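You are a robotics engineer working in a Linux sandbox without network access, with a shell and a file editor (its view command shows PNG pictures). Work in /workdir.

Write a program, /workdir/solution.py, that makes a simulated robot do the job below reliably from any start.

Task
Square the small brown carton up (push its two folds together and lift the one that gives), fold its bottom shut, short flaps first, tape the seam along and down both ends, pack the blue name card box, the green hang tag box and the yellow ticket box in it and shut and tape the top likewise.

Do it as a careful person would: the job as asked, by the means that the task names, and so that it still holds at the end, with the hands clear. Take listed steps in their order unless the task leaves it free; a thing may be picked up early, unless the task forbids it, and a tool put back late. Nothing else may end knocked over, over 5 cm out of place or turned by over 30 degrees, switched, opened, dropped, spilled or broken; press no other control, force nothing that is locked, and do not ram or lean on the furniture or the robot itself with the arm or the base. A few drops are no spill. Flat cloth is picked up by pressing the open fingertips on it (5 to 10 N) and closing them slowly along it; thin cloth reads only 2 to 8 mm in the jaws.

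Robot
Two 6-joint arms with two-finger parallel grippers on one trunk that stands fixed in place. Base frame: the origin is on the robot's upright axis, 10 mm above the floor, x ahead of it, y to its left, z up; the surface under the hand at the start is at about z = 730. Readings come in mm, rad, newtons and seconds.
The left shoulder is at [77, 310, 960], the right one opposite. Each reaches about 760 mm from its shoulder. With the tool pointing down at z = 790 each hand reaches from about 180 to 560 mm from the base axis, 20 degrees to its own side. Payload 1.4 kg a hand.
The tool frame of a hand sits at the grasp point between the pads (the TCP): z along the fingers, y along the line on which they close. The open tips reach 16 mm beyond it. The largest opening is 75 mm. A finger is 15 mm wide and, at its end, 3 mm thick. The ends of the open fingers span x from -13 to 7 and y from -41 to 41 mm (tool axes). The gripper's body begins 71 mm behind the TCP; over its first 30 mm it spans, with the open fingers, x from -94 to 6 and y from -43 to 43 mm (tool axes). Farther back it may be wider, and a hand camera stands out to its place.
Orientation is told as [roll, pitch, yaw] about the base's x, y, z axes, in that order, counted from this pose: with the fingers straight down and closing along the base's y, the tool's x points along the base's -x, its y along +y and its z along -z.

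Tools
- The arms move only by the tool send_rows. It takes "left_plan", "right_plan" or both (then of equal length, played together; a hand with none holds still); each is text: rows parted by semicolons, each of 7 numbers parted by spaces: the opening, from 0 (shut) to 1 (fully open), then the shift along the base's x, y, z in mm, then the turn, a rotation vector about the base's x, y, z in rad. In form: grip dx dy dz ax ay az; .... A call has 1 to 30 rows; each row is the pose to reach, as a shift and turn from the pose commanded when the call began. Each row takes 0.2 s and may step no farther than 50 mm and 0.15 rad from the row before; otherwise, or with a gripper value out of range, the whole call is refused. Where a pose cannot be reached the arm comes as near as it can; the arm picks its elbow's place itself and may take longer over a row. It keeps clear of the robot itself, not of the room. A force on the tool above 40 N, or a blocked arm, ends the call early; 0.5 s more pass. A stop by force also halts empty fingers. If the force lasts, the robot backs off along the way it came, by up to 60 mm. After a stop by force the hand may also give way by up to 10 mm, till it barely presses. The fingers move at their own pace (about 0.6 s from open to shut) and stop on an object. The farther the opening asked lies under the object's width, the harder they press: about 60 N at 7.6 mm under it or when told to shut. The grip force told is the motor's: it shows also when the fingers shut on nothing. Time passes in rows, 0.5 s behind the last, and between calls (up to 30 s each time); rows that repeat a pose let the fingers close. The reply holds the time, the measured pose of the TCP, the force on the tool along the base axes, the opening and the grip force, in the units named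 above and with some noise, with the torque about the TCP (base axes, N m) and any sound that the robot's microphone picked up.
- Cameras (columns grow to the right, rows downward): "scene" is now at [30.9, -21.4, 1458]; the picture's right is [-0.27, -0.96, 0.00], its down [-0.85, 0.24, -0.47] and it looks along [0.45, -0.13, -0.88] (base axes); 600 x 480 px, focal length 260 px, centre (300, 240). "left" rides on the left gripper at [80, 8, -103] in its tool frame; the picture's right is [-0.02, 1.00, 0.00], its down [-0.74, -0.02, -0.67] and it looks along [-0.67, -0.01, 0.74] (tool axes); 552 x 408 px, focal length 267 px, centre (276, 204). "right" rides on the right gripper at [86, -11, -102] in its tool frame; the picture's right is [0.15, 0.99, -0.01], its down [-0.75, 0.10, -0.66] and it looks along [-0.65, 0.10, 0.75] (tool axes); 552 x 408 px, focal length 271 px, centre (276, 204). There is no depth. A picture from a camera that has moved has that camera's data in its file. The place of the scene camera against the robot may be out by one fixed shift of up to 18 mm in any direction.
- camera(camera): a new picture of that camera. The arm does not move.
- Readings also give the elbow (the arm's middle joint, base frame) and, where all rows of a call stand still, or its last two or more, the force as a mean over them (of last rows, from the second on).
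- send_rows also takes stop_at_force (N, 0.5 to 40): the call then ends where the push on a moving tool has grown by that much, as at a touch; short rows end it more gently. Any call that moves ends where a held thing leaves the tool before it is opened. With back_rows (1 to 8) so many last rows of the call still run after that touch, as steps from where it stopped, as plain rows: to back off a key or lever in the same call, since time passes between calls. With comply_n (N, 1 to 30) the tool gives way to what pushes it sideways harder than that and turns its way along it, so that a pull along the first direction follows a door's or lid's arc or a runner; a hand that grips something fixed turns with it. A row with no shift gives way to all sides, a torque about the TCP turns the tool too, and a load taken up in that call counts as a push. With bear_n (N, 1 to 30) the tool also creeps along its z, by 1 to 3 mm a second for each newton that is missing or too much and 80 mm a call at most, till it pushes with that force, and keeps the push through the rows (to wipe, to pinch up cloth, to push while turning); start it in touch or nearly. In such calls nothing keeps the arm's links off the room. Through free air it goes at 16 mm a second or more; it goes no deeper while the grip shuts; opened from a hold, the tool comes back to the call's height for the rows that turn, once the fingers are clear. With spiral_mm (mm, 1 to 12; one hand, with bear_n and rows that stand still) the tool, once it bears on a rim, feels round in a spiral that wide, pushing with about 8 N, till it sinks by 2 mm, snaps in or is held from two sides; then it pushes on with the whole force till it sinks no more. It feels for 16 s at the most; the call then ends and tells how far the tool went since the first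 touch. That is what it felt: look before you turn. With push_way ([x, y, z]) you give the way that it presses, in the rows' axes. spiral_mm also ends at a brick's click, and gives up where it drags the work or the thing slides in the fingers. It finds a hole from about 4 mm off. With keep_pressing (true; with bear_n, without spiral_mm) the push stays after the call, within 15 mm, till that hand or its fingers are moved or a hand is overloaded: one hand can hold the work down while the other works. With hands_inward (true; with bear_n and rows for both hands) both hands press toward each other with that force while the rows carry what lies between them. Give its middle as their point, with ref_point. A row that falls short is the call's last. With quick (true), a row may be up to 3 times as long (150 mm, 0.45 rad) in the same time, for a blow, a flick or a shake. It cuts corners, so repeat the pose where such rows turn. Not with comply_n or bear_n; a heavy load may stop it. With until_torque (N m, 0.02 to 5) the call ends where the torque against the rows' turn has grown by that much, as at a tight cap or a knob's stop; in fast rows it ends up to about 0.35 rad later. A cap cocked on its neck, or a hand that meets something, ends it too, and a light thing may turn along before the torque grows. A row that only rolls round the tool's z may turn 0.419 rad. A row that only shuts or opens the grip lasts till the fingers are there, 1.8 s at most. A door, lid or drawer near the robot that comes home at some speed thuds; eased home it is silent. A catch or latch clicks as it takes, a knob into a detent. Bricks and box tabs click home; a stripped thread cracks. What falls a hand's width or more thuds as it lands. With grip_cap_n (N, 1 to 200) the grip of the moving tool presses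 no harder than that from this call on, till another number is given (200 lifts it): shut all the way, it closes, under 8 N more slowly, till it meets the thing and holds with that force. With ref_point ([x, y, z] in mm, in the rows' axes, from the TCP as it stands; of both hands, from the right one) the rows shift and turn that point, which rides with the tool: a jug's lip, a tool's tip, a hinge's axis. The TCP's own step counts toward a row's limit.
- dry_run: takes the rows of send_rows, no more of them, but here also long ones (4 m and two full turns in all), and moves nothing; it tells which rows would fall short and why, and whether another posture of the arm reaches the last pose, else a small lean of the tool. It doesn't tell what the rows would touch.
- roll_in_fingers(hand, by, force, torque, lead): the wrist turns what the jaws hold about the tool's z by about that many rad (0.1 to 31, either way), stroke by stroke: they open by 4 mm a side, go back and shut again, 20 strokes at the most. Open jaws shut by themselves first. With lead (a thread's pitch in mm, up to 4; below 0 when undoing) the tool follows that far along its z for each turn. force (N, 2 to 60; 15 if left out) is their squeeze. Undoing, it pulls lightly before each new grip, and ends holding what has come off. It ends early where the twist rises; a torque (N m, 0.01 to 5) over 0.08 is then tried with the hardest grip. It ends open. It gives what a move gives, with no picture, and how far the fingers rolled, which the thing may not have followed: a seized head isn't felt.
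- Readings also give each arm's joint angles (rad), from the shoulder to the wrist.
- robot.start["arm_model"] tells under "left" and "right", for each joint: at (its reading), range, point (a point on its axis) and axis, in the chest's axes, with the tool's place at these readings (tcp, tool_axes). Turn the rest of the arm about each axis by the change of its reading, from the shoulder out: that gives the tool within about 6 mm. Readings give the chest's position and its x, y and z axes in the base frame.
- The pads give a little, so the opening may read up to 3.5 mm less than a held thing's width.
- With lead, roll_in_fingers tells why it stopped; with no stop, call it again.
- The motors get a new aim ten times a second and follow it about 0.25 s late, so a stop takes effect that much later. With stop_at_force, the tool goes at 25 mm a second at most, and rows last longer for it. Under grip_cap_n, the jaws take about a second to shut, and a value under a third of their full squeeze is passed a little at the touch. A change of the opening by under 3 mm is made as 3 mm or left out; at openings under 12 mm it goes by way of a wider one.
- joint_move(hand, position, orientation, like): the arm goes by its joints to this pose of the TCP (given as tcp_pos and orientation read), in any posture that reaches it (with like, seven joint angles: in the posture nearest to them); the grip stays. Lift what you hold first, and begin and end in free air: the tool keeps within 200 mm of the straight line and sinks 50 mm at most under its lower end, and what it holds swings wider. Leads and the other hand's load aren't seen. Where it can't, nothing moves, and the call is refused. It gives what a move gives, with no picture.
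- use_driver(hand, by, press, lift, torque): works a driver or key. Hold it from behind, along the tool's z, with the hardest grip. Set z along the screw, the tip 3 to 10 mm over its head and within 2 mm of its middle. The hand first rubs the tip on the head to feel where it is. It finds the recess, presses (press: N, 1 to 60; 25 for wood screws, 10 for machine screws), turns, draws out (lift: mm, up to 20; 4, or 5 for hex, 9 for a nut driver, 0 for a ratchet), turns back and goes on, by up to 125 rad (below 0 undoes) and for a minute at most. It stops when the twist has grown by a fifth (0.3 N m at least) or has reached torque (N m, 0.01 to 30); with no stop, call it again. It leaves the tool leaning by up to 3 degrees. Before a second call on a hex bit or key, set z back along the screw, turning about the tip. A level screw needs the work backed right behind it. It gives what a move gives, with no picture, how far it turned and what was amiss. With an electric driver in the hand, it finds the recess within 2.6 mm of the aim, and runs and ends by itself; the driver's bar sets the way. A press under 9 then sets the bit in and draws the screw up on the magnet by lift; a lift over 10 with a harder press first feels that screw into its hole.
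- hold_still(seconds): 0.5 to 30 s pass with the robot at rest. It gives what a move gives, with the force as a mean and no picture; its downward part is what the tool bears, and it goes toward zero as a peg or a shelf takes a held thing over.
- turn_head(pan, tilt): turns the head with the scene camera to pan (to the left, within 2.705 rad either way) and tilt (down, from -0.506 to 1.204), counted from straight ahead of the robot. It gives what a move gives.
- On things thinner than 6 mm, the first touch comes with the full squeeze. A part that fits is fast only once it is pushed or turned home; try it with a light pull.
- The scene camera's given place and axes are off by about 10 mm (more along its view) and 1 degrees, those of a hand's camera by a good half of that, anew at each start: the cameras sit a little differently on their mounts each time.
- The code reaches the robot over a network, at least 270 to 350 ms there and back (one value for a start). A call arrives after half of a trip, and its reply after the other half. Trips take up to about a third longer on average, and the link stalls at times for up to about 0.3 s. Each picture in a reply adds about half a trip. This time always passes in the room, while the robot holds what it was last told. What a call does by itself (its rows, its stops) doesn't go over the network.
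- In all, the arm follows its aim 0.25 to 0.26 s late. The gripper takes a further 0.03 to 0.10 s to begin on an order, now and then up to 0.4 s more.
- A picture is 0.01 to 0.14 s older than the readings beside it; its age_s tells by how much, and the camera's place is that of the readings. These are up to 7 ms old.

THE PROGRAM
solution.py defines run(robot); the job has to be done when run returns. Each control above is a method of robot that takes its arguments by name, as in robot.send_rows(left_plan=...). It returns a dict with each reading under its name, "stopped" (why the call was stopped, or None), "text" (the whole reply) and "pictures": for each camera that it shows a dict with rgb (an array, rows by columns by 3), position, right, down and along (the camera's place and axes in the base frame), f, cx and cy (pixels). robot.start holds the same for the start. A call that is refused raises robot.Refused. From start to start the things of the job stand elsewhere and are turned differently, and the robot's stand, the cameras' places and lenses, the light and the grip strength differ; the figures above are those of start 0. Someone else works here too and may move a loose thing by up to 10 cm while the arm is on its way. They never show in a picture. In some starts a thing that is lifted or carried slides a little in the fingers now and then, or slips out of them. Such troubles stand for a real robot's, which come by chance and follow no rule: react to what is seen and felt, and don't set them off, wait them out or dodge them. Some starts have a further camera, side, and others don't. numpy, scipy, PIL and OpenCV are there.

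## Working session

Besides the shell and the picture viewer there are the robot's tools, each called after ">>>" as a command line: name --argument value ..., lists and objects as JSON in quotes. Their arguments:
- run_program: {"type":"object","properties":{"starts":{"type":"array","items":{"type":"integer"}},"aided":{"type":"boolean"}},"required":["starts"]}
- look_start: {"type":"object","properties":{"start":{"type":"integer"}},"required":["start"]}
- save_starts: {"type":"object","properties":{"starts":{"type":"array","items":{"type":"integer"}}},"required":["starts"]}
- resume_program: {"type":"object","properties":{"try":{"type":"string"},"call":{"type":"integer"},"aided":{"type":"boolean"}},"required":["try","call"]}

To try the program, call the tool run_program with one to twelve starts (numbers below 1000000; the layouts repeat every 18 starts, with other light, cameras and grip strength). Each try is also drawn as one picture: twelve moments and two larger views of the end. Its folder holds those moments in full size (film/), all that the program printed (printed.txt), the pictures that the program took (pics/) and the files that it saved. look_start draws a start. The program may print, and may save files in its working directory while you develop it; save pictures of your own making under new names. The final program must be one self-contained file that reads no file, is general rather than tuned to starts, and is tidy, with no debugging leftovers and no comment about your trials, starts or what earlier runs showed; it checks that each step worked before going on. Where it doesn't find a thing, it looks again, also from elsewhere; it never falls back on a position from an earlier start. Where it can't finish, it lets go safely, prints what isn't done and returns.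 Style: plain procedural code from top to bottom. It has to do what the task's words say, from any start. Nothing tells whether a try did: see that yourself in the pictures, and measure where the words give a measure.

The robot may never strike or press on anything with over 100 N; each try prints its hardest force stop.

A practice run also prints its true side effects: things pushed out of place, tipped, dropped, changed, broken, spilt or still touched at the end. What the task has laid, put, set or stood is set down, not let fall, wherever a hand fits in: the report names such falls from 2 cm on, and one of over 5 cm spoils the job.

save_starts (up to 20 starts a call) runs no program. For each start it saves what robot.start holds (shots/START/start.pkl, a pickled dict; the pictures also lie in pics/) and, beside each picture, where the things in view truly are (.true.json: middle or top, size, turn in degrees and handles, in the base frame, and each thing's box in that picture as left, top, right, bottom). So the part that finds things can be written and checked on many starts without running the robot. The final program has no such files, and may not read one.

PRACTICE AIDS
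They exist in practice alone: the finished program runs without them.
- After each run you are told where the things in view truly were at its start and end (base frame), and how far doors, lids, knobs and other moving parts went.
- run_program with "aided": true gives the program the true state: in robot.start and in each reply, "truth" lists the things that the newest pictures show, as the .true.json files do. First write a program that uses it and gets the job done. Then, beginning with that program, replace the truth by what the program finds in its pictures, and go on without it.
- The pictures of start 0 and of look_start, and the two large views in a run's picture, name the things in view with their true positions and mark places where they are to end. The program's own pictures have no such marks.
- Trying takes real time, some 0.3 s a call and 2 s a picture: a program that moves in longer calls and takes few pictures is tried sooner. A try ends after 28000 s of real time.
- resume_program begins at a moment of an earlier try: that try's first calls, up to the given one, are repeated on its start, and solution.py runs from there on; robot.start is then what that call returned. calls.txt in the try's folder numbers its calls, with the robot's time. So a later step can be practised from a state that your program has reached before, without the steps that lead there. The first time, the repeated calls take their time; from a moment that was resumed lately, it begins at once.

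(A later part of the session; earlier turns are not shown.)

View /workdir/dev/m1.png

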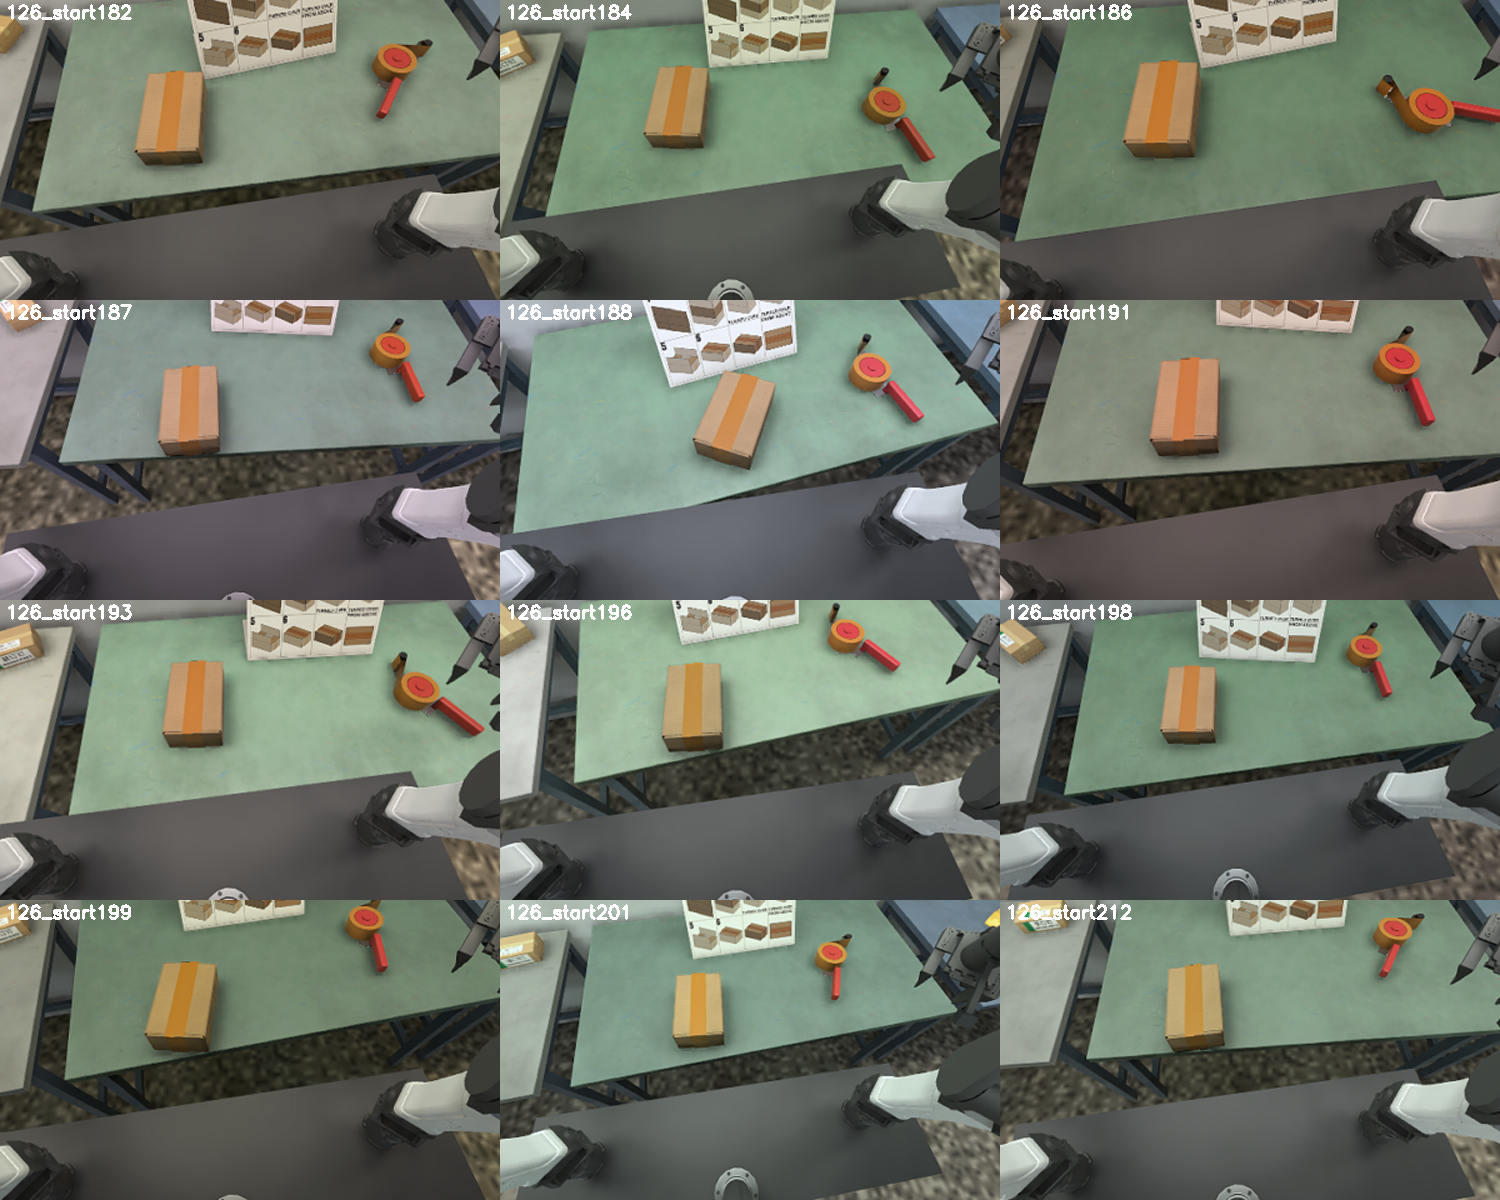

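```bash
cd /workdir; sed -n '374,396p;680,710p' runs/126_start188/calls.txt | awk '{printf "%s:%s%s ", $1,$2,substr($4,1,1)}'; python3 dev/at.py 126_start188:376 126_start188:393 126_start188:395 126_start188:617 126_start188:681 126_start188:709; cat src/i_tape.py
```

```text
374:918.5s 375:924.9s 376:925.3c 377:928.2s 378:929.3s 379:930.4s 380:931.5s 381:935.2s 382:942.3s 383:949.2s 384:956.0s 385:958.4s 386:963.5s 387:969.6s 388:970.7s 389:972.9s 390:979.8s 391:980.8j 392:981.9s 393:982.2c 394:984.8t 395:985.1c 396:986.9t 680:1662.3s 681:1662.7c 682:1663.9s 683:1665.0s 684:1666.1s 685:1667.4s 686:1668.8s 687:1669.9s 688:1671.0s 689:1672.1s 690:1673.2s 691:1674.3s 692:1676.7s 693:1678.4s 694:1680.7s 695:1683.7s 696:1687.8s 697:1693.5s 698:1701.6s 699:1708.5s 700:1715.3s 701:1716.4s 702:1717.5s 703:1718.5j 704:1719.5s 705:1720.6s 706:1723.3s 707:1726.6s 708:1731.8s 709:1732.2c 710:1733.0c /workdir/runs/126_start188/pics/414_scene.png
/workdir/runs/126_start188/pics/432_scene.png
/workdir/runs/126_start188/pics/434_scene.png
/workdir/runs/126_start188/pics/658_scene.png
/workdir/runs/126_start188/pics/723_right.png
/workdir/runs/126_start188/pics/752_scene.png

# ---------------------------------------------------------------- handling the tape gun

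GUN_GRIP, LOOSE_GRIP, GUN_WEIGHT, GUN_MIDDLE = 200, 12, 4.5, np.array([15.0, -8, 0])
GUN_BALLS = np.array([*([x, -17, 0, 16] for x in range(-140, -20, 25)), [100, -35, 0, 32], [135, -45, 0, 28],
                      *(np.r_[ROLL + 27 * heading(k * np.pi / 3), 32] for k in range(6))])
# Grips on the handle: how far along it, the fingers' tilt toward the roll, and the camera's side.
TAPING_GRIP = (-52, 8, 1)
CARRYING_GRIPS = [(-72, tilt, -1) for tilt in (10, 22, 34, 44)] + [TAPING_GRIP]
RIM_GRIPS = [(-60, 20, 1), (-60, 35, 1), (-65, 40, -1), (-65, 50, -1)]
LOOSE_GRIPS = [(-135, tilt, side) for tilt in (0, 20, -20, 40, -40, 55) for side in (-1, 1) if tilt * side > -50]
USUAL_SEAT = np.array([0, 0, 0, 0.8])  # how far the held gun has slid along its axes, and by how many degrees it droops
MOST_DROOP = 10  # degrees that the wrist has room to make up for


def gun_grasp(values, grip):
    (place, R), (along, tilt, side) = gun_lying(values), grip
    return aim(place + R @ [along, HANDLE.middle[1], -2],
               tool_axes(np.sin(tilt * DEG) * R[:, 0] - np.cos(tilt * DEG) * Z, side * R[:, 0]), 60, point=-6 * X)


def gun_in_hand(seat):
    """The roller's place and the gun's axes in the tool's frame, with the gun taken for taping."""
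    grasp, place = gun_grasp(np.zeros(4), TAPING_GRIP), gun_lying(np.zeros(4))[0]
    axes = grasp.R.T @ turn(seat[3] * DEG * Y)
    return Record(roller=grasp.point + axes @ (place + ROLLER + seat[:3] - grasp.place), axes=axes)


def grip_margin(values, grip):
    grasp = gun_grasp(values, grip)
    return reach_margin("right", [grasp, changed(grasp, 70 * Z)]) / DEG


def pick_gun(grip):
    """Lifts the gun and tells whether the hand has it."""
    travel(right=changed(gun_grasp(S.gun, grip), 70 * Z))
    if not still_there("tape gun"):
        return False
    grasp = gun_grasp(S.gun, grip)
    move(10, right=changed(grasp, 45 * Z))
    settle("right", within=2)
    move(10, right=grasp)
    settle("right", within=2)
    del S.things["tape gun"]
    S.grip, S.held = grip, gun_in_hand(USUAL_SEAT)
    S.lifted.add("tape gun")
    (place, R), widths = gun_lying(S.gun), (24, 42) if grip in RIM_GRIPS else (15, 28)
    if grip in LOOSE_GRIPS:
        return take_up("right", LOOSE_GRIP, widths, GUN_WEIGHT, grasp.place, grasp.place[None], [15])
    return take_up("right", GUN_GRIP, widths, GUN_WEIGHT, place + R @ GUN_MIDDLE, place + GUN_BALLS[:, :3] @ R.T,
                   GUN_BALLS[:, 3])


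def put_gun(values):
    set_down("right", gun_grasp(values, S.grip))
    keep_gun(values)


def ready_place(margin):
    """A place near the gun in which it can be taken for taping. margin tells how easily it can be laid somewhere."""
    solids = obstacles("tape gun") + [floor_area(S.folding.place, S.folding.yaw, -300, 300, -140, 140)]

    def score(values):
        place, R = gun_lying(values)
        shape = np.c_[place + GUN_BALLS[:, :3] @ R.T, GUN_BALLS[:, 3]]
        room = [grip_margin(values, TAPING_GRIP) - 14, margin(values) - 12, gap_to(shape, solids) - 30,
                inland(shape[2:]).min() - 35]
        return 10 * np.minimum(room, 0).sum() - np.linalg.norm((values - S.gun) * [1, 1, 120, 0])

    return best_by_trial(score, [250, -700, -2.6, 0], [600, -330, 1.8, 0])


def swing_gun(yaw):
    """Turns the lying gun round its roll toward this yaw, by pushing its handle sideways with the shut fingertips."""
    (place, R), outward = gun_lying(S.gun), heading(bearing(S.gun[:2] - [60, -300]))
    angle, pivot = np.clip(wrap(yaw - S.gun[2]), -55 * DEG, 55 * DEG), place + R @ ROLL
    handle, beside = R @ (HANDLE.middle - ROLL) - 3 * Z, np.sign(angle) * cross(Z, R[:, 0])

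    def stroke(tilt, roll):
        axes = tool_axes(np.sin(tilt) * outward - np.cos(tilt) * Z, -outward) @ turn(roll * Z)
        places = [pivot + turn(part * (angle + 0.15 * np.sign(angle)) * Z) @ (handle + (30 + 14 * np.tan(tilt)) * beside)
                  for part in np.linspace(0, 1, 4)]
        return [aim(place, axes) for place in (places[0] + 60 * Z, *places, 0.7 * places[-1] + 0.3 * places[-2] + 60 * Z)]

    start, *rest = easiest("right", (stroke(tilt * DEG, roll * DEG) for tilt in (0, 20, 35, 45, 50, 55, 60)
                                     for roll in (0, 35, -35, 70, -70)), "tape gun")
    travel(right=start)
    settle("right", within=2)
    move(8, right=rest)
    keep_gun(np.r_[(pivot - turn(angle * Z) @ R @ ROLL)[:2], S.gun[2] + angle, S.gun[3]])


def lay_gun_flat():
    """Takes the gun off its rim, and sets it down leaning so far that it sinks onto its plate."""
    over, grip = S.gun[3], max(RIM_GRIPS, key=lambda grip: min(10, grip_margin(S.gun, grip)))

    def leaning(values):
        grasp, (place, R) = gun_grasp(np.r_[values[:3], over], grip), gun_lying(np.r_[values[:3], over])
        edge, lean = np.r_[place[:2], S.table] - GUN_HEIGHT * R[:, 2], turn(55 * DEG * cross(R[:, 2], Z))
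        return changed(grasp, place=edge + lean @ (grasp.place - edge) + 80 * R[:, 2] + 3 * Z, R=lean @ grasp.R)

    values = ready_place(lambda values: reach_margin("right", [leaning(values), changed(leaning(values), 65 * Z)]) / DEG)
    if pick_gun(grip):
        set_down("right", leaning(values))
        keep_gun(values)


def haul_gun(grip):
    """Lifts the gun loosely by the handle's end till it hangs, and lays it ready, roller first and right side up."""
    def laying(values):
        put = changed(gun_grasp(values, (grip[0], 35, -grip[2] if S.gun[3] else grip[2])), opening=0)
        return [changed(put, along * heading(values[2]) + up * Z) for along, up in ((260, 290), (115, 215), (10, 65), (0, 0))]

    values = ready_place(lambda values: reach_margin("right", laying(values)) / DEG)
    hanging, *lowering, put = laying(values)
    if pick_gun(grip):
        if move(15, by_joints=True, right=hanging):
            move(10, right=lowering)
        set_down("right", changed(put, opening=60))
        keep_gun(values)


def shift_gun(home=None):
    """One move toward laying the gun ready for taping, or at its home."""
    ends = [S.gun] if home is None else [S.gun, home]
    grip = max(CARRYING_GRIPS, key=lambda grip: min(10, *(grip_margin(values, grip) for values in ends)))
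    loose = max(LOOSE_GRIPS, key=lambda grip: min(10, grip_margin(S.gun, grip)))
    if S.gun[3] in ON_RIM:
        lay_gun_flat()
    elif grip_margin(S.gun, grip) > 4 and not S.gun[3]:
        values = ready_place(partial(grip_margin, grip=grip)) if home is None else home
        if pick_gun(grip):
            put_gun(values)
    elif grip_margin(S.gun, loose) > 2 and "tape gun" in S.lifted:
        haul_gun(loose)
    else:
        swing_gun(bearing(S.gun[:2] - [60, -300]))


def gun_in_the_way():
    return S.gun[1] > -320


def take_gun():
    """Takes the gun for taping; where it lies badly for that, it is first laid ready."""
    for attempt in range(8):
        look_over("tape gun")
        S.gun_home = S.gun_home if "tape gun" in S.lifted else S.gun
        if S.gun[3] or gun_in_the_way() or grip_margin(S.gun, TAPING_GRIP) < 5:
            shift_gun()
        elif pick_gun(TAPING_GRIP):
            return
    raise Failed("the tape gun cannot be picked up")


def put_gun_aside():
    for attempt in range(6):
        look_round("tape gun")
        if not gun_in_the_way():
            return
        look_over("tape gun")
        shift_gun()


def put_gun_back():
    """Lays the gun where it was first gripped, and turns it as it lay in the beginning."""
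    for attempt in range(6):
        look_over("tape gun")
        off = S.gun - S.gun_home
        if np.linalg.norm(off[:2]) < 22 and abs(wrap(off[2])) < 9 * DEG and not off[3]:
            if abs(wrap(S.gun[2] - S.gun_yaw)) > 20 * DEG:
                swing_gun(S.gun_yaw)
            return park(*HANDS)
        shift_gun(S.gun_home)
    raise Failed("the tape gun is not back in its place")


def see_gun_in_hand():
    """The gun may slide in the fingers. The dark gap between its roll and its hub tells how it sits. Gives its droop."""
    view, (p, R) = look("right"), true_pose("right")
    lines = ndimage.label(ndimage.black_tophat(np.log(cv2.GaussianBlur(view.rgb[..., 0], (0, 0), 0.8) + 8), 17) > 0.45)[0]
    sizes = np.bincount(lines.ravel(), ((cv2.blur(redness(view), (15, 15)) > 0.15) & np.isin(lines, lines[0])).ravel())
    pixels = np.argwhere(lines == 1 + np.argmax(np.r_[sizes[1:], 300]))[:, None, ::-1] + [[0, 0], [1, 0], [0, 1]]
    eye, rays = (view.place - p) @ R, rays_through(view, pixels) @ R

    def misses(seat):
        held = gun_in_hand(seat)
        start, ways = (eye - held.roller) @ held.axes + ROLLER - ROLL - TAPE_WIDTH / 2 * Z, rays @ held.axes
        radius, to_right, below = np.linalg.norm(start - ways * start[2] / ways[..., 2:], axis=2).T
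        return np.r_[(radius - HUB_RADIUS) / np.hypot(to_right - radius, below - radius), 0.7 * seat]

    if len(pixels) > 500:
        seat = optimize.least_squares(misses, np.zeros(4), loss="soft_l1", f_scale=5)
        if seat.fun.std() < 3.5:
            S.held = gun_in_hand(USUAL_SEAT + np.clip(seat.x, [-25, 0, -5, -3], [25, 0, 5, MOST_DROOP]))
            return seat.x[3]
    return 0


def roller_at(place, way, pitch, push=NONE):
    """The gun's roller at this place, the handle leading along the way and raised by pitch."""
    x = -np.cos(pitch * DEG) * way - np.sin(pitch * DEG) * Z
    z = cross(Z, way)
    return aim(place, np.column_stack([x, cross(z, x), z]) @ S.held.axes.T, 0, push, S.held.roller)


# ---------------------------------------------------------------- taping

# The roller's track is measured from the seam's middle: along the top, round the stepped edge and down the end wall.
EDGE_RADIUS = 6.5
TRACK_RADIUS = EDGE_RADIUS + ROLLER_RADIUS
TOP_END = LENGTH / 2 + BOARD - EDGE_RADIUS
END = TOP_END + np.pi / 2 * TRACK_RADIUS - EDGE_RADIUS  # END + d lies d below the top
ROLLING_FORCE = 6.5
ROLLER_GIVE = 0.8  # mm for each N by which the pressed roller reads deeper than it is


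def on_track(track, force=0.0, gap=0.0, steeper=0):
    top, way = S.seam.top, S.seam.way
    angle = np.clip((abs(track) - TOP_END) / TRACK_RADIUS, 0, np.pi / 2)
    out = np.cos(angle) * Z + np.sign(track) * np.sin(angle) * way
    core = top + np.clip(track, -TOP_END, TOP_END) * way - max(EDGE_RADIUS, abs(track) - END) * Z
    pitch = np.interp(track, [-END - 30, -END, -90, -40, TOP_END, END + 30, END + 57], [83, 72, 73, 79, 38, 38, 43])
    return roller_at(core + (TRACK_RADIUS + gap - ROLLER_GIVE * force) * out, way, pitch + steeper, -force * out)


def low_way(ends):
    """Goals from the gun's place to one of these at an end of the carton.

    The gun stays low over the table, and flat for most of the way, so that it does not bounce far if it falls."""
    rightward, first = cross(Z, S.seam.way), changed(gun_grasp(S.gun, TAPING_GRIP), 45 * Z, opening=0)
    shift = (S.carton.place - 250 * Y - first.place) * [1, 1, 0]
    swing = wrap(-70 * DEG - S.gun[2] - 2) + 2  # the way round that the wrist allows

    def flat_way(bends):
        """Straight and turning evenly, but for bends to the side and a lag of the turn."""
        return [changed(first, part * shift + once * np.r_[bends[:2], 0] + twice * bends[2] * X,
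                        R=turn((part + once * bends[3] / 250) * swing * Z) @ first.R)
                for part in np.linspace(0, 1, 13) for once, twice in [np.sin([part * np.pi, part * 2 * np.pi])]]

    def last_leg(end, ahead):
        beside = changed(end, 125 * rightward + ahead * X)
        return [between("right", flat[-1], beside, part, False) for part in (0.25, 0.5, 0.75, 1)] + [end]

    def room(goals):
        shapes = np.array([laden_at("right", goal)[:-8] for goal in goals])
        swept = np.linspace(shapes[:-1], shapes[1:], 4, endpoint=False).reshape(-1, 4)
        gaps = [gap_to(swept, obstacles("carton")), gap_to(swept, S.things["carton"]) + 12,
                3 * reach_margin("right", goals) / DEG, 8 + inland(shapes[:, :len(GUN_BALLS)].mean(1)).min() / 8]
        return -np.linalg.norm(np.minimum(np.array(gaps) - 25, 0))

    flat = flat_way(best_by_trial(lambda bends: room(flat_way(bends)) - bends @ bends / 2000, [-80] * 4, [80] * 4, 40))
    return flat + max((last_leg(end, ahead) for end in ends for ahead in (0, 20, 40)), key=room)


def carry_gun(goals):
    """Tells whether the hand still has the gun at the last goal."""
    if not move(22, right=goals):
        back_off("right")
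        if carries("right"):
            travel(22, right=goals[-1])
    settle("right", within=5, rounds=1)
    return carries("right")


def roll(*tracks, force=ROLLING_FORCE, gap=0.0):
    """Gives what was heard on the way: tape rips off the roll as it is laid, and snaps where a strip ends."""
    S.heard = ""
    for track in tracks:
        move(6, right=on_track(track, force, gap))
        if not carries("right"):
            raise Failed("the tape gun has slipped out of the hand")
        settle("right", within=2.5, rounds=2)
    return S.heard


def press_on(track):
    """Sets the roller on the carton and gives what was heard. The touch tells where the face is."""
    if see_gun_in_hand() > MOST_DROOP + 2 and track < -END:
        raise Failed("the tape gun has slid in the fingers")
    heard = roll(track, force=0, gap=5)
    for force in (2, ROLLING_FORCE):
        heard += roll(track, force=force)
        goal = S.arm["right"].goal
        S.seam.top = S.seam.top + goal.push * ((where("right", goal.point) - goal.place) @ goal.push) / force ** 2
    return heard


def hop(start, end):
    """Pressing, the soft arm would shoot over an edge. So the roller goes round it free."""
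    S.heard = ""
    tracks = np.linspace(start, end, 2 + int(abs(end - start) / 8))[1:]
    move(6, right=[on_track(start)] + [on_track(track, gap=8) for track in tracks])
    return S.heard


def land(start, end):
    """Takes the strip round an edge, and tells whether it goes on there unbroken."""
    heard = hop(start, end) + press_on(end)
    for more in (0, 3, 6, 9):
        if "rip" not in heard:
            heard += roll(end + more, force=ROLLING_FORCE + 1)
    return "rip" in heard and "snap" not in heard


def roller_depth():
    return S.seam.top[2] - where("right", S.held.roller)[2]


def up_far_end(force):
    """Begins a strip halfway down the far end, and creeps up till it is heard to lie to the edge. Gives the track there."""
    heard, begun, rips = press_on(-END - 54), None, 0
    for track in -END - np.arange(50, 9, -3.5):
        heard += roll(track, force=force)
        if "snap" in heard or "rip" in heard and begun is None:
            begun, rips = roller_depth(), 0
        rips += heard.split("snap")[-1].count("rip")
        if "rip" in heard and roller_depth() < 35 and (rips > 2 or begun - roller_depth() > 15):
            break
        heard = ""
    return track


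def creep(tracks):
    """Rolls on till more tape is heard to be laid, and gives the track there."""
    return next((track for track in tracks if "rip" in roll(track)), tracks[-1])


def steadying(gun_goals):
    """The left fingertips on the taped seam, clear of the right arm as it goes through its goals."""
    right_arm = np.vstack([laden_at("right", goal) for goal in gun_goals])
    solids = obstacles("carton")

    def goal(v):
        return aim(S.seam.top + v[0] * S.seam.way, chain("left", [-0.5, 0, np.pi / 2, *v[1:]])[1], 20)

    def score(v):
        goals = [goal(v), changed(goal(v), 40 * Z)]
        shape = np.vstack([shape_at("left", g)[:-2] for g in goals])
        return min(gap_between(shape, right_arm), gap_to(shape[:28], solids), 4 * reach_margin("left", goals) / DEG,
                   -800 * goals[0].R[2, 2] - 740)

    return goal(best_by_trial(score, [-40, 0.6, -0.9, -2], [10, 2, 0.9, 2]))


def cut_tape(track):
    """Tilts the gun till its blade meets the wall."""
    S.heard = ""
    for steeper in range(6, 31, 4):
        move(6, right=on_track(track, 6, 0.45 * max(0, steeper - 8), steeper))
        if "snap" in S.heard:
            move(8, right=[changed(S.arm["right"].goal, push=NONE), on_track(track, gap=25, steeper=steeper)])
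            return
    raise Failed("the tape is not cut")


def tape_far_end():
    way = low_way([on_track(track, gap=30, steeper=-10) for track in (-END - 54, -END - 25, -END, -TOP_END - 5)])
    if not (carry_gun(way[:-1]) and carry_gun(way[-1:])):
        raise Failed("the tape gun has slipped out of the hand")
    roll(-END - np.clip(roller_depth(), 0, 54), -END - 54, force=0, gap=10)
    for force in ROLLING_FORCE + np.array([0, 0.8, 1.5]):
        if land(up_far_end(force), -90):
            return
        hop(-90, -END - 54)
    raise Failed("the tape does not stick on the far end")


def tape_top(*tracks):
    for force in ROLLING_FORCE + np.array([0, 1.5, 3]):
        heard = roll(*tracks[1:], force=force)
        if "rip" in heard and "snap" not in heard:
            return
        hop(tracks[-1], tracks[0])
        press_on(tracks[0])
    raise Failed("the tape does not stick on the seam")


def tape_near_end():
    for attempt in range(3):
        if land(creep(np.arange(87, 108, 3.5)), END + 29):
            roll(END + 34)
            return cut_tape(creep(END + np.clip(31 - roller_depth(), 0, 15) + np.arange(39, 58, 3.5)))
        hop(END + 29, 70)
        press_on(70)
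        roll(86)
    raise Failed("the tape does not stick on the near end")


def tape_seam():
    """Rolls the gun up the far end, along the seam and down the near end, while the left hand holds the flaps."""
    holding, way = changed(S.arm["left"].goal, push=NONE), -heading(wrap(S.carton.yaw, np.pi))
    S.seam = Record(top=S.carton.place + (S.table + SEAM_HEIGHT[upper_end()] - 1) * Z, way=way)
    tape_far_end()
    tape_top(-90, -62, -41)
    move(12, left=[holding, changed(holding, 16 * Z + 14 * way), changed(holding, 30 * Z + 20 * way + 150 * cross(way, Z))])
    park("left")
    tape_top(-41, -10, 20, 50, 72)
    steady = steadying([on_track(track) for track in np.linspace(72, END + 57, 4)])
    travel(left=changed(steady, 40 * Z))
    settle("left", within=3)
    move(6, left=[steady, changed(steady, push=-HOLDING_FORCE * Z)])
    roll(82)
    tape_near_end()
    move(15, right=on_track(END - 8, gap=50, steeper=20))
    move(12, left=[steady, changed(steady, 60 * Z)])
    park("left")
    keep_carton(carton_with(S.carton, taped={*S.carton.taped, upper_end()}, shear=np.pi / 2))


def taped_share():
    """The share of the seam on which the scene camera sees tape, which is of a deeper colour than the card beside it."""
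    along, view = heading(S.carton.yaw), look("scene")
    points = np.array([[S.carton.place + (S.table + SEAM_HEIGHT[upper_end()]) * Z + x * along + y * cross(Z, along)
                        for y in (-46, -6, 6, 46)] for x in range(-100, 101, 10)])
    seen = colours(sample(cv2.GaussianBlur(view.rgb, (0, 0), 0.8), project(view, points)))
    return np.mean((seen.red - seen.blue) @ [-0.5, 0.5, 0.5, -0.5] > 0.2)


def shut_and_tape():
    bring_carton(S.taping[upper_end()], S.carton.stance, 2.2)
    take_gun()
    hold_long_flaps()
    tape_seam()
    carry_gun(low_way([S.arm["right"].goal])[::-1])
    put_gun(S.gun)
    locate_carton([S.carton])
    if taped_share() < 0.7:
        raise Failed("no tape is seen on the seam")
```

View /workdir/dev/m1.png

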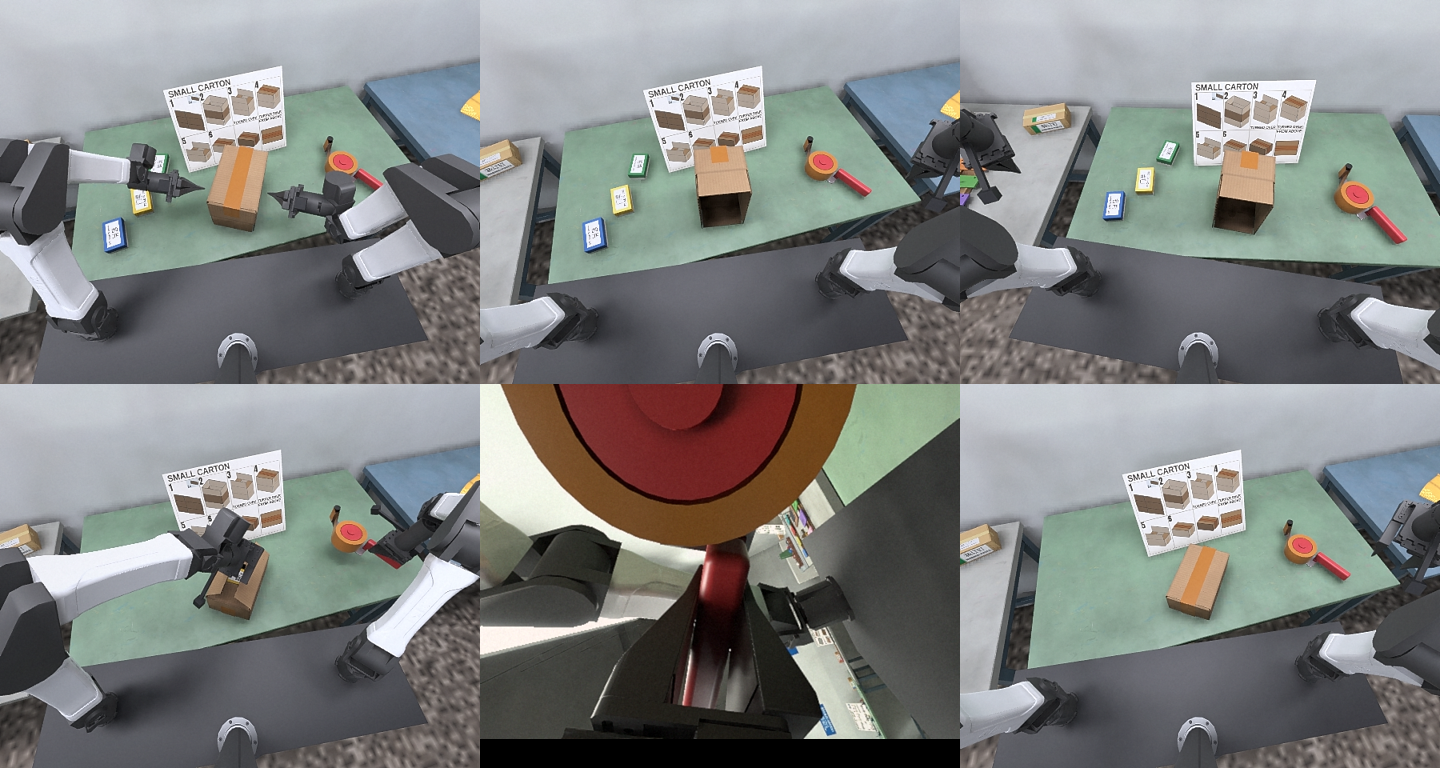

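```bash
cd /workdir; dev/b.sh full && tail -2 solution.py; cat src/b_room.py
```

```text
hook('pack_box',lambda r,*a: r and print('LAID',r))
def main(robot): steps()

# ---------------------------------------------------------------- keeping clear

# Balls (x, y, z, radius) that cover one finger, less half the opening in y, and the gripper's body.
FINGER = np.array([[0, 1, 12, 4], [-4, 3, -5, 10], [-14, 6, -30, 18], [-12, 12, -56, 20], [-45, 8, -52, 20],
                   [-78, 6, -60, 16]], float)
GRIPPER = np.array([[-16, 22, -84, 23], [-16, -22, -84, 23], [-72, 22, -84, 23], [-72, -22, -84, 23],
                    [-44, 0, -115, 32], [-44, 0, -150, 32], [-44, 0, -185, 33]], float)


def balls(hand, q, opening):
    """The arm as balls, from the two fingertips back to the shoulder."""
    p, R, at, axes = chain(hand, q)
    one = FINGER + [0, opening / 2, 0, 0]
    lens = S.camera[hand].place
    stalk = [np.r_[lens + part * ([-15, 0, -130] - lens), r] for part, r in ((0, 18), (0.3, 10), (0.55, 10), (0.8, 10))]
    tool = np.vstack([np.stack([one, one * [1, -1, 1, 1]], 1).reshape(-1, 4), GRIPPER, stalk])
    forearm = at[2] + 60 * turn(-(np.pi / 2 - FOREARM_BEND) * axes[1]) @ unit(at[3] - at[2])
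    arm = [np.r_[at[4] + 55 * axes[4], 38], np.r_[(at[3] + at[4]) / 2 + 30 * axes[4], 35], np.r_[at[2], 55],
           np.r_[forearm, 52], np.r_[at[3], 44]]
    arm += [np.r_[place, 38] for place in np.linspace(forearm, at[3], 7)[1:-1]]
    arm += [np.r_[place, 42] for place in np.linspace(at[1], at[2], 6)]
    arm += [np.r_[at[0], 58], np.r_[at[0] - 60 * Z, 55]]
    return np.vstack([np.c_[p + tool[:, :3] @ R.T, tool[:, 3]], arm]) + np.r_[S.arm[hand].shift, 0]


def block(middle, R, size):
    return Record(middle=np.asarray(middle, float), R=R, half=np.asarray(size, float) / 2)


def distances(points, solid):
    d = np.abs((points - solid.middle) @ solid.R) - solid.half
    return np.linalg.norm(np.maximum(d, 0), axis=-1) + np.minimum(d.max(-1), 0)


def gap_to(shape, solids):
    return min([(distances(shape[:, :3], solid) - shape[:, 3]).min() for solid in solids], default=1000)


def gap_between(a, b):
    return (np.linalg.norm(a[:, None, :3] - b[:, :3], axis=2) - a[:, None, 3] - b[:, 3]).min()


def other(hand):
    return HANDS[hand == "left"]


def shape_at(hand, goal):
    return balls(hand, posture(hand, goal), goal.opening)


def laden(hand, q, opening):
    """What the hand carries and the arm, as balls."""
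    (p, R), carried = chain(hand, q)[:2], S.arm[hand].carried
    return np.vstack([np.c_[p + S.arm[hand].shift + carried[:, :3] @ R.T, carried[:, 3]], balls(hand, q, opening)])


def laden_at(hand, goal=None):
    goal = goal or S.arm[hand].goal
    return laden(hand, posture(hand, goal), goal.opening)


def clearance(hand, q, opening, solids, other_arm):
    shape = laden(hand, q, opening)
    return min((shape[:, 2] - shape[:, 3]).min() - S.table, gap_to(shape[:-8], solids), gap_between(shape, other_arm),
               gap_between(shape[:-16], shape[-8:]))


def obstacles(*but):
    trunk = [block([0, 0, 856], np.eye(3), [372, 1030, 44]), block([0, 0, 1180], np.eye(3), [60, 60, 660])]
    return trunk + [solid for name, solids in S.things.items() if name not in but for solid in solids]


def goal_at(hand, q, opening):
    p, R = chain(hand, q)[:2]
    return aim(p + S.arm[hand].shift + R @ TIP, R, opening)


def strained(hand, goal):
    """The pose that is commanded for a goal's push."""
    q = posture(hand, goal)
    return goal_at(hand, q + torques(chain(hand, q), goal.push, goal.place) / STIFFNESS, goal.opening)


def route(hand, goal, wanted=25):
    """Postures by way of which the arm swings to the goal clear of everything known."""
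    a, b = posture(hand, S.arm[hand].goal), posture(hand, goal)
    solids, other_arm = obstacles(), laden_at(other(hand))
    at_ends = [clearance(hand, q, goal.opening, solids, other_arm) for q in (a, b)]

    def lack(stops, worst):
        found = 0
        for q0, q1 in zip(stops, stops[1:]):
            for q in np.linspace(q0, q1, 2 + int(np.abs((q1 - q0) * [12, 12, 10, 7, 6, 5]).max()))[1:]:
                need = min(wanted, *(gap - 3 + 40 * np.abs(q - end).max() for gap, end in zip(at_ends, (a, b))))
                found = max(found, need - clearance(hand, q, goal.opening, solids, other_arm))
                if found >= worst:
                    return found
        return found

    best, least = [], lack([a, b], 1000)
    chance = np.random.default_rng(0)
    for attempt in range(150):
        if least <= 0:
            break
        raised = np.array([0, -0.25, -0.1, 0, 0, 0]) * chance.uniform(0.3, 1.8)
        vias = [np.clip(a + part * (b - a) + raised + chance.normal(0, 0.05 + attempt / 300, 6), LOW + 0.15, HIGH - 0.15)
                for part in ([0.5] if attempt % 2 == 0 else [0.15, 0.85])]
        found = lack([a, *vias, b], least)
        if found < least:
            best, least = vias, found
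    if least > wanted:
        raise Failed(f"the {hand} arm finds no free way")
    return [goal_at(hand, q, goal.opening) for q in best] + [goal]


def shy_away(hand):
    """Moves the arm a little, to where it has more room."""
    goal, solids, other_arm = S.arm[hand].goal, obstacles(), laden_at(other(hand))
    q = posture(hand, goal)
    freer = best_by_trial(lambda trial: clearance(hand, trial, goal.opening, solids, other_arm + [0, 0, 0, 25]),
                          np.maximum(q - 0.12, LOW + 0.05), np.minimum(q + 0.12, HIGH - 0.05), 40)
    move(15, by_joints=True, **{hand: goal_at(hand, freer, goal.opening)})


def travel(step=36, **goals):
    """Swings the hands to their goals, one after the other."""
    for hand, goal in goals.items():
        if reach_margin(hand, [goal]) < -4 * DEG:
            raise Failed(f"the {hand} arm does not reach where it has to")
        for attempt in range(4):
            if not carries(hand):
                unload(hand)
            if not move(step, by_joints=True, **{hand: route(hand, goal, 25 + 8 * attempt)}):
                shy_away(hand)
            elif S.arm[hand].unsure and attempt < 3 or miss(hand) > 25:
                relax(hand)
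            else:
                break
        else:
            raise Failed(f"the {hand} arm is held up on its way")


def parked(hand):
    return goal_at(hand, np.array([0.75 * SIDE[hand], -0.2, 1.75, 1.2, 0, 0]), S.arm[hand].goal.opening)


def park(*hands):
    travel(**{hand: parked(hand) for hand in hands if np.linalg.norm(where(hand) - parked(hand).place) > 25})


# ---------------------------------------------------------------- carrying

def carries(hand):
    arm = S.arm[hand]
    return len(arm.carried) > 0 and arm.widths[0] < S.now[hand + "_width"] < arm.widths[1]


def unload(hand):
    S.arm[hand].load, S.arm[hand].carried = (0.0, NONE), np.zeros((0, 4))


def take_up(hand, grip, widths, weight, middle, places, radii):
    """Grips and lifts a thing, whose shape is given as balls. The hand has it as long as the opening is within widths."""
    arm = S.arm[hand]
    arm.taken_at, arm.widths = arm.goal, widths
    move(options=dict(grip_cap_n=grip), **{hand: [changed(arm.goal, opening=0)] * 7})
    p, R = true_pose(hand)
    arm.load, arm.carried = (weight, (middle - p) @ R), np.c_[(places - p) @ R, radii]
    if carries(hand):
        move(12, **{hand: changed(arm.goal, 70 * Z)})
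    if not carries(hand):
        unload(hand)
        move(12, **{hand: [changed(arm.goal, opening=arm.taken_at.opening)] * 3 + [changed(arm.taken_at, 70 * Z)]})
    return carries(hand)


def set_down(hand, put):
    """Lays down what the hand carries, unless it slips out on the way."""
    travel(22, **{hand: changed(put, 65 * Z, opening=0)})
    settle(hand, within=3)
    if carries(hand):
        move(8, **{hand: changed(put, -Z, opening=0)})
    unload(hand)
    here = S.arm[hand].goal
    move(12, **{hand: [here] + [changed(here, opening=put.opening)] * 3 + [changed(put, 25 * Z - 50 * put.R[:, 2])]})


def free_hands():
    """Each hand stops pressing, lays what it carries back where that was taken, and goes out of the way."""
    for hand in HANDS[::-1]:
        goal = S.arm[hand].goal
        here = changed(goal, place=where(hand, goal.point), push=NONE, opening=0 if carries(hand) else max(goal.opening, 25))
        away = -20 * unit(goal.push) if goal.push.any() else NONE
        move(10, **{hand: [here, here, changed(here, away), changed(here, away + 45 * Z)]})
        if carries(hand):
            set_down(hand, S.arm[hand].taken_at)
        park(hand)


# ---------------------------------------------------------------- cameras

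def picture_axes(picture):
    u, _, v = np.linalg.svd(np.column_stack([picture["right"], picture["down"], picture["along"]]))
    return u @ v


def learn_cameras():
    """Where each hand camera is said to sit on its tool. Calibration finds each camera's error and colour cast."""
    S.camera = {"scene": Record(error=np.zeros(6), cast=1)}
    for hand in HANDS:
        picture, (p, R) = S.now["pictures"][hand], read_pose(hand)
        S.camera[hand] = Record(place=R.T @ (picture["position"] - p), axes=R.T @ picture_axes(picture),
                                error=np.zeros(6), cast=1)


def look(name):
    picture = S.robot.camera(camera=name)["pictures"][name]
    view = Record(name=name, rgb=np.float32(picture["rgb"] / S.camera[name].cast), f=picture["f"],
                  centre=np.array([picture["cx"], picture["cy"]]) - 0.5,
                  told=(np.array(picture["position"], float), picture_axes(picture)),
                  joints=read_joints(name) if name in HANDS else None,
                  arms=[balls(h, read_joints(h) + S.arm[h].offset, S.now[h + "_width"]) for h in HANDS])
    return located(view)


def located(view):
    """Gives the view its camera's place and axes by the present calibration."""
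    camera = S.camera[view.name]
    if view.name in HANDS:
        p, R = true_pose(view.name, view.joints)
        place, axes = p + R @ camera.place, R @ camera.axes
    else:
        place, axes = view.told
    view.place, view.axes = place + axes @ camera.error[:3], axes @ turn(camera.error[3:])
    return view


def project(view, points):
    d = (points - view.place) @ view.axes
    return view.centre + view.f * d[..., :2] / np.maximum(d[..., 2:], 1)


def rays_through(view, pixels):
    return np.insert((pixels - view.centre) / view.f, 2, 1, axis=-1) @ view.axes.T


def sample(image, pixels):
    """Values of an image at a 2-D array of pixel positions."""
    return cv2.remap(image, np.ascontiguousarray(pixels, np.float32), None, cv2.INTER_LINEAR,
                     borderMode=cv2.BORDER_REPLICATE)


def viewpoints(hand, target, count, ranges=(270, 340), least_slope=42 * DEG, screens=()):
    """Goals, as unlike each other as may be, from which the hand's camera looks down on the target, past the screens."""
    sight = unit([-0.38, 0, 0.92])
    azimuth = bearing(target - [60, 300 * SIDE[hand], 0])
    solids, other_arm = obstacles(), laden_at(other(hand))
    found = []
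    for *wrist, distance in product(range(10, 120, 15), range(-60, 61, 20), range(-100, 101, 25), ranges):
        R = chain(hand, np.r_[azimuth, 0, np.pi / 2, np.array(wrist) * DEG])[1]
        if (R @ sight)[2] < -np.sin(least_slope):
            q = posture(hand, aim(target - distance * R @ sight, R, point=S.camera[hand].place))
            ray = np.c_[target - np.outer(np.linspace(60, distance, 12), R @ sight), np.linspace(25, 12, 12)]
            if joint_margin(q) > 0.12 and gap_to(ray, screens) > 0 and clearance(hand, q, OPEN, solids, other_arm) > 45:
                found.append(q)
    if not found:
        return []
    found = np.array(found)
    chosen = [found[np.argmin(np.linalg.norm(found - found.mean(0), axis=1))]]
    while len(chosen) < min(count, len(found)):
        apart = np.linalg.norm((found[:, None] - chosen) * [1, 1, 1, 1, 1.3, 0.6], axis=2).min(1)
        chosen.append(found[apart.argmax()])
    return [goal_at(hand, q, OPEN) for q in sorted(chosen, key=lambda q: q[5] + 0.5 * q[4])]


def room_along(hand, goals, solids):
    shapes = [shape_at(hand, goal) for goal in goals]
    return min(min(gap_to(shape[:-8], solids), (shape[6:, 2] - shape[6:, 3]).min() - S.table) for shape in shapes)


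def ease(hand, goals, solids):
    """How freely the arm passes through these goals: the less of its joints' margin (degrees) and its room (mm)."""
    margin = reach_margin(hand, goals) / DEG
    return min(margin, room_along(hand, goals, solids)) if margin > 0 else margin


def easiest(hand, plans, *touched):
    """The first plan, a list of goals, that the arm follows with ease; failing that, the least cramped one."""
    solids = obstacles(*touched)
    return max(plans, key=lambda goals: min(15, ease(hand, goals, solids)))


def best_by_trial(score, low, high, tries=150):
    """Values within the bounds that score well."""
    chance, found = np.random.default_rng(0), []
    for values in sorted(chance.uniform(low, high, (tries, len(low))), key=score)[-3:]:
        best = score(values)
        for size in np.linspace(0.12, 0.01, tries):
            trial = np.clip(values + chance.normal(0, size * np.subtract(high, low)), low, high)
            best, values = max((best, values), (score(trial), trial), key=lambda pair: pair[0])
        found.append(values)
    return max(found, key=score)
```

>>> run_program --starts '[188,191,206,209]' --aided true

```text
start 188: the program ran to its end; ended at 1655 s after 636 calls; force stops 0; side effects: none; picture: runs/127_start188/film.png
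truly, at the start (base frame, mm): small brown carton middle [371.0, -106.0, 740.0], turned -82.0 degrees; blue name card box middle [249.0, 232.0, 756.0], turned -115.0 degrees; small brown carton inside top [332.0, -112.0, 811.0], turned -82.0 degrees; green hang tag box middle [436.0, 98.0, 756.0], turned 95.0 degrees; yellow ticket box middle [438.0, 277.0, 756.0], turned 11.0 degrees; small brown carton left bottom flap middle [288.0, -77.0, 746.0], turned to 0.0 degrees (shut 90.0, open 0.0); small brown carton left wall middle [365.0, -66.0, 746.0], turned to 2.0 degrees (shut 90.0, open 0.0); small brown carton front bottom flap middle [290.0, -118.0, 740.0], turned to 0.0 degrees (shut 90.0, open 0.0); small brown carton left top flap middle [442.0, -55.0, 746.0], turned to 0.0 degrees (shut 90.0, open 0.0); small brown carton front top flap middle [451.0, -94.0, 740.0], turned to 0.0 degrees (shut 90.0, open 0.0); small brown carton back bottom flap middle [310.0, -256.0, 749.0], turned to 0.0 degrees (shut 90.0, open 0.0); small brown carton back wall middle [391.0, -244.0, 749.0], turned to 178.0 degrees (shut 90.0, open 0.0); small brown carton back top flap middle [471.0, -233.0, 749.0], turned to 0.0 degrees (shut 90.0, open 0.0); leaflet middle [681.0, -78.0, 871.0], turned -79.0 degrees
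truly, at the end (base frame, mm): small brown carton middle [424.0, -10.0, 785.0], turned -27.0 degrees; red tape gun middle [468.0, -505.0, 767.0], turned 15.0 degrees; small brown carton back wall middle [360.0, -139.0, 785.0], turned to 91.1 degrees (shut 90.0, open 0.0)
truly, parts that move: small brown carton left bottom flap turns from 90 (shut) to 0 (open) degrees: 0 at the start, 0 to 160 on the way, 89.7 at the end; small brown carton left wall turns from 90 (shut) to 0 (open) degrees: 2 at the start, 2 to 135 on the way, 88.9 at the end; small brown carton front bottom flap turns from 90 (shut) to 0 (open) degrees: 0 at the start, -4.4 to 90.3 on the way, 90 at the end; small brown carton left top flap turns from 90 (shut) to 0 (open) degrees: 0 at the start, -2.1 to 155.8 on the way, 90.1 at the end; small brown carton front top flap turns from 90 (shut) to 0 (open) degrees: 0 at the start, -2.2 to 90.4 on the way, 90.4 at the end; small brown carton back bottom flap turns from 90 (shut) to 0 (open) degrees: 0 at the start, -4.5 to 90.4 on the way, 90 at the end; small brown carton back wall turns from 90 (shut) to 0 (open) degrees: 178 at the start, 45 to 178 on the way, 91.1 at the end; small brown carton back top flap turns from 90 (shut) to 0 (open) degrees: 0 at the start, -2.8 to 90.4 on the way, 90.3 at the end

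start 191: the program ran to its end; ended at 1945 s after 733 calls; force stops 0; side effects: none; picture: runs/127_start191/film.png
truly, at the start (base frame, mm): blue name card box middle [357.0, 25.0, 761.0], turned -24.0 degrees; small brown carton inside top [376.0, -168.0, 816.0], turned -85.0 degrees; green hang tag box middle [495.0, 44.0, 761.0], turned 36.0 degrees; yellow ticket box middle [656.0, 61.0, 761.0], turned -112.0 degrees; small brown carton left bottom flap middle [335.0, -131.0, 751.0], turned to 0.0 degrees (shut 90.0, open 0.0); small brown carton front bottom flap middle [335.0, -171.0, 744.0], turned to 0.0 degrees (shut 90.0, open 0.0); small brown carton left wall middle [412.0, -124.0, 751.0], turned to 2.0 degrees (shut 90.0, open 0.0); small brown carton back bottom flap middle [347.0, -311.0, 753.0], turned to 0.0 degrees (shut 90.0, open 0.0); small brown carton back wall middle [428.0, -303.0, 753.0], turned to 178.0 degrees (shut 90.0, open 0.0); small brown carton left top flap middle [489.0, -117.0, 751.0], turned to 0.0 degrees (shut 90.0, open 0.0); small brown carton front top flap middle [497.0, -157.0, 744.0], turned to 0.0 degrees (shut 90.0, open 0.0); small brown carton back top flap middle [509.0, -296.0, 753.0], turned to 0.0 degrees (shut 90.0, open 0.0)
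truly, at the end (base frame, mm): small brown carton middle [450.0, 110.0, 790.0], turned -9.0 degrees; red tape gun middle [461.0, -535.0, 772.0], turned -6.0 degrees
truly, parts that move: small brown carton left bottom flap turns from 90 (shut) to 0 (open) degrees: 0 at the start, 0 to 159.8 on the way, 89.7 at the end; small brown carton front bottom flap turns from 90 (shut) to 0 (open) degrees: 0 at the start, -4.1 to 90.3 on the way, 90 at the end; small brown carton left wall turns from 90 (shut) to 0 (open) degrees: 2 at the start, 2 to 135 on the way, 87.2 at the end; small brown carton back bottom flap turns from 90 (shut) to 0 (open) degrees: 0 at the start, -4.6 to 90.4 on the way, 90 at the end; small brown carton back wall turns from 90 (shut) to 0 (open) degrees: 178 at the start, 45 to 178 on the way, 92.8 at the end; small brown carton left top flap turns from 90 (shut) to 0 (open) degrees: 0 at the start, -2 to 153.9 on the way, 90.2 at the end; small brown carton front top flap turns from 90 (shut) to 0 (open) degrees: 0 at the start, -0.3 to 90.4 on the way, 90.4 at the end; small brown carton back top flap turns from 90 (shut) to 0 (open) degrees: 0 at the start, -1.6 to 90.3 on the way, 90.3 at the end

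start 206: the program ran to its end; ended at 1831 s after 745 calls; force stops 1, the hardest at 40 N; side effects: none; picture: runs/127_start206/film.png
truly, at the start (base frame, mm): small brown carton middle [371.0, -106.0, 740.0], turned -82.0 degrees; blue name card box middle [249.0, 232.0, 756.0], turned -115.0 degrees; small brown carton inside top [332.0, -112.0, 811.0], turned -82.0 degrees; green hang tag box middle [436.0, 98.0, 756.0], turned 95.0 degrees; yellow ticket box middle [439.0, 277.0, 756.0], turned 11.0 degrees; small brown carton left bottom flap middle [288.0, -77.0, 746.0], turned to 0.0 degrees (shut 90.0, open 0.0); small brown carton front bottom flap middle [290.0, -118.0, 740.0], turned to 0.0 degrees (shut 90.0, open 0.0); small brown carton left wall middle [365.0, -66.0, 746.0], turned to 2.0 degrees (shut 90.0, open 0.0); small brown carton back bottom flap middle [310.0, -256.0, 749.0], turned to 0.0 degrees (shut 90.0, open 0.0); small brown carton left top flap middle [442.0, -55.0, 746.0], turned to 0.0 degrees (shut 90.0, open 0.0); small brown carton front top flap middle [451.0, -94.0, 740.0], turned to 0.0 degrees (shut 90.0, open 0.0); small brown carton back wall middle [391.0, -244.0, 749.0], turned to 178.0 degrees (shut 90.0, open 0.0); small brown carton back top flap middle [471.0, -233.0, 749.0], turned to 0.0 degrees (shut 90.0, open 0.0)
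truly, at the end (base frame, mm): small brown carton middle [431.0, 8.0, 785.0], turned -27.0 degrees; red tape gun middle [464.0, -505.0, 767.0], turned 16.0 degrees
truly, parts that move: small brown carton left bottom flap turns from 90 (shut) to 0 (open) degrees: 0 at the start, 0 to 157.6 on the way, 89.8 at the end; small brown carton front bottom flap turns from 90 (shut) to 0 (open) degrees: 0 at the start, -3.3 to 90.4 on the way, 90 at the end; small brown carton left wall turns from 90 (shut) to 0 (open) degrees: 2 at the start, 2 to 135 on the way, 87.7 at the end; small brown carton back bottom flap turns from 90 (shut) to 0 (open) degrees: 0 at the start, -14.7 to 90.4 on the way, 90 at the end; small brown carton left top flap turns from 90 (shut) to 0 (open) degrees: 0 at the start, -2.1 to 153.9 on the way, 90 at the end; small brown carton front top flap turns from 90 (shut) to 0 (open) degrees: 0 at the start, -2 to 90.4 on the way, 90.3 at the end; small brown carton back wall turns from 90 (shut) to 0 (open) degrees: 178 at the start, 45 to 178 on the way, 92.3 at the end; small brown carton back top flap turns from 90 (shut) to 0 (open) degrees: 0 at the start, -1.6 to 90.3 on the way, 90.2 at the end

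start 209: the program ran to its end; ended at 1942 s after 733 calls; force stops 0; side effects: none; picture: runs/127_start209/film.png
truly, at the start (base frame, mm): small brown carton middle [416.0, -164.0, 744.0], turned -85.0 degrees; blue name card box middle [357.0, 25.0, 761.0], turned -24.0 degrees; small brown carton inside top [376.0, -168.0, 816.0], turned -85.0 degrees; green hang tag box middle [495.0, 44.0, 761.0], turned 36.0 degrees; yellow ticket box middle [656.0, 61.0, 761.0], turned -112.0 degrees; small brown carton front bottom flap middle [335.0, -171.0, 744.0], turned to 0.0 degrees (shut 90.0, open 0.0); small brown carton left bottom flap middle [335.0, -131.0, 751.0], turned to 0.0 degrees (shut 90.0, open 0.0); small brown carton left wall middle [412.0, -124.0, 751.0], turned to 2.0 degrees (shut 90.0, open 0.0); small brown carton back bottom flap middle [347.0, -311.0, 753.0], turned to 0.0 degrees (shut 90.0, open 0.0); small brown carton back wall middle [428.0, -303.0, 753.0], turned to 178.0 degrees (shut 90.0, open 0.0); small brown carton front top flap middle [497.0, -157.0, 744.0], turned to 0.0 degrees (shut 90.0, open 0.0); small brown carton left top flap middle [489.0, -117.0, 751.0], turned to 0.0 degrees (shut 90.0, open 0.0); small brown carton back top flap middle [509.0, -296.0, 753.0], turned to 0.0 degrees (shut 90.0, open 0.0); red tape gun middle [457.0, -535.0, 772.0], turned -6.0 degrees
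truly, at the end (base frame, mm): small brown carton middle [445.0, 108.0, 790.0], turned -4.0 degrees; red tape gun middle [458.0, -538.0, 772.0], turned -7.0 degrees
truly, parts that move: small brown carton front bottom flap turns from 90 (shut) to 0 (open) degrees: 0 at the start, -3.6 to 90.3 on the way, 90 at the end; small brown carton left bottom flap turns from 90 (shut) to 0 (open) degrees: 0 at the start, 0 to 143.6 on the way, 89.7 at the end; small brown carton left wall turns from 90 (shut) to 0 (open) degrees: 2 at the start, 2 to 135 on the way, 87.7 at the end; small brown carton back bottom flap turns from 90 (shut) to 0 (open) degrees: 0 at the start, -3.4 to 90.4 on the way, 90 at the end; small brown carton back wall turns from 90 (shut) to 0 (open) degrees: 178 at the start, 45 to 178 on the way, 92.3 at the end; small brown carton front top flap turns from 90 (shut) to 0 (open) degrees: 0 at the start, -1 to 90.4 on the way, 90.4 at the end; small brown carton left top flap turns from 90 (shut) to 0 (open) degrees: 0 at the start, -1.9 to 156.1 on the way, 90 at the end; small brown carton back top flap turns from 90 (shut) to 0 (open) degrees: 0 at the start, -1.8 to 90.3 on the way, 90.3 at the end
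```

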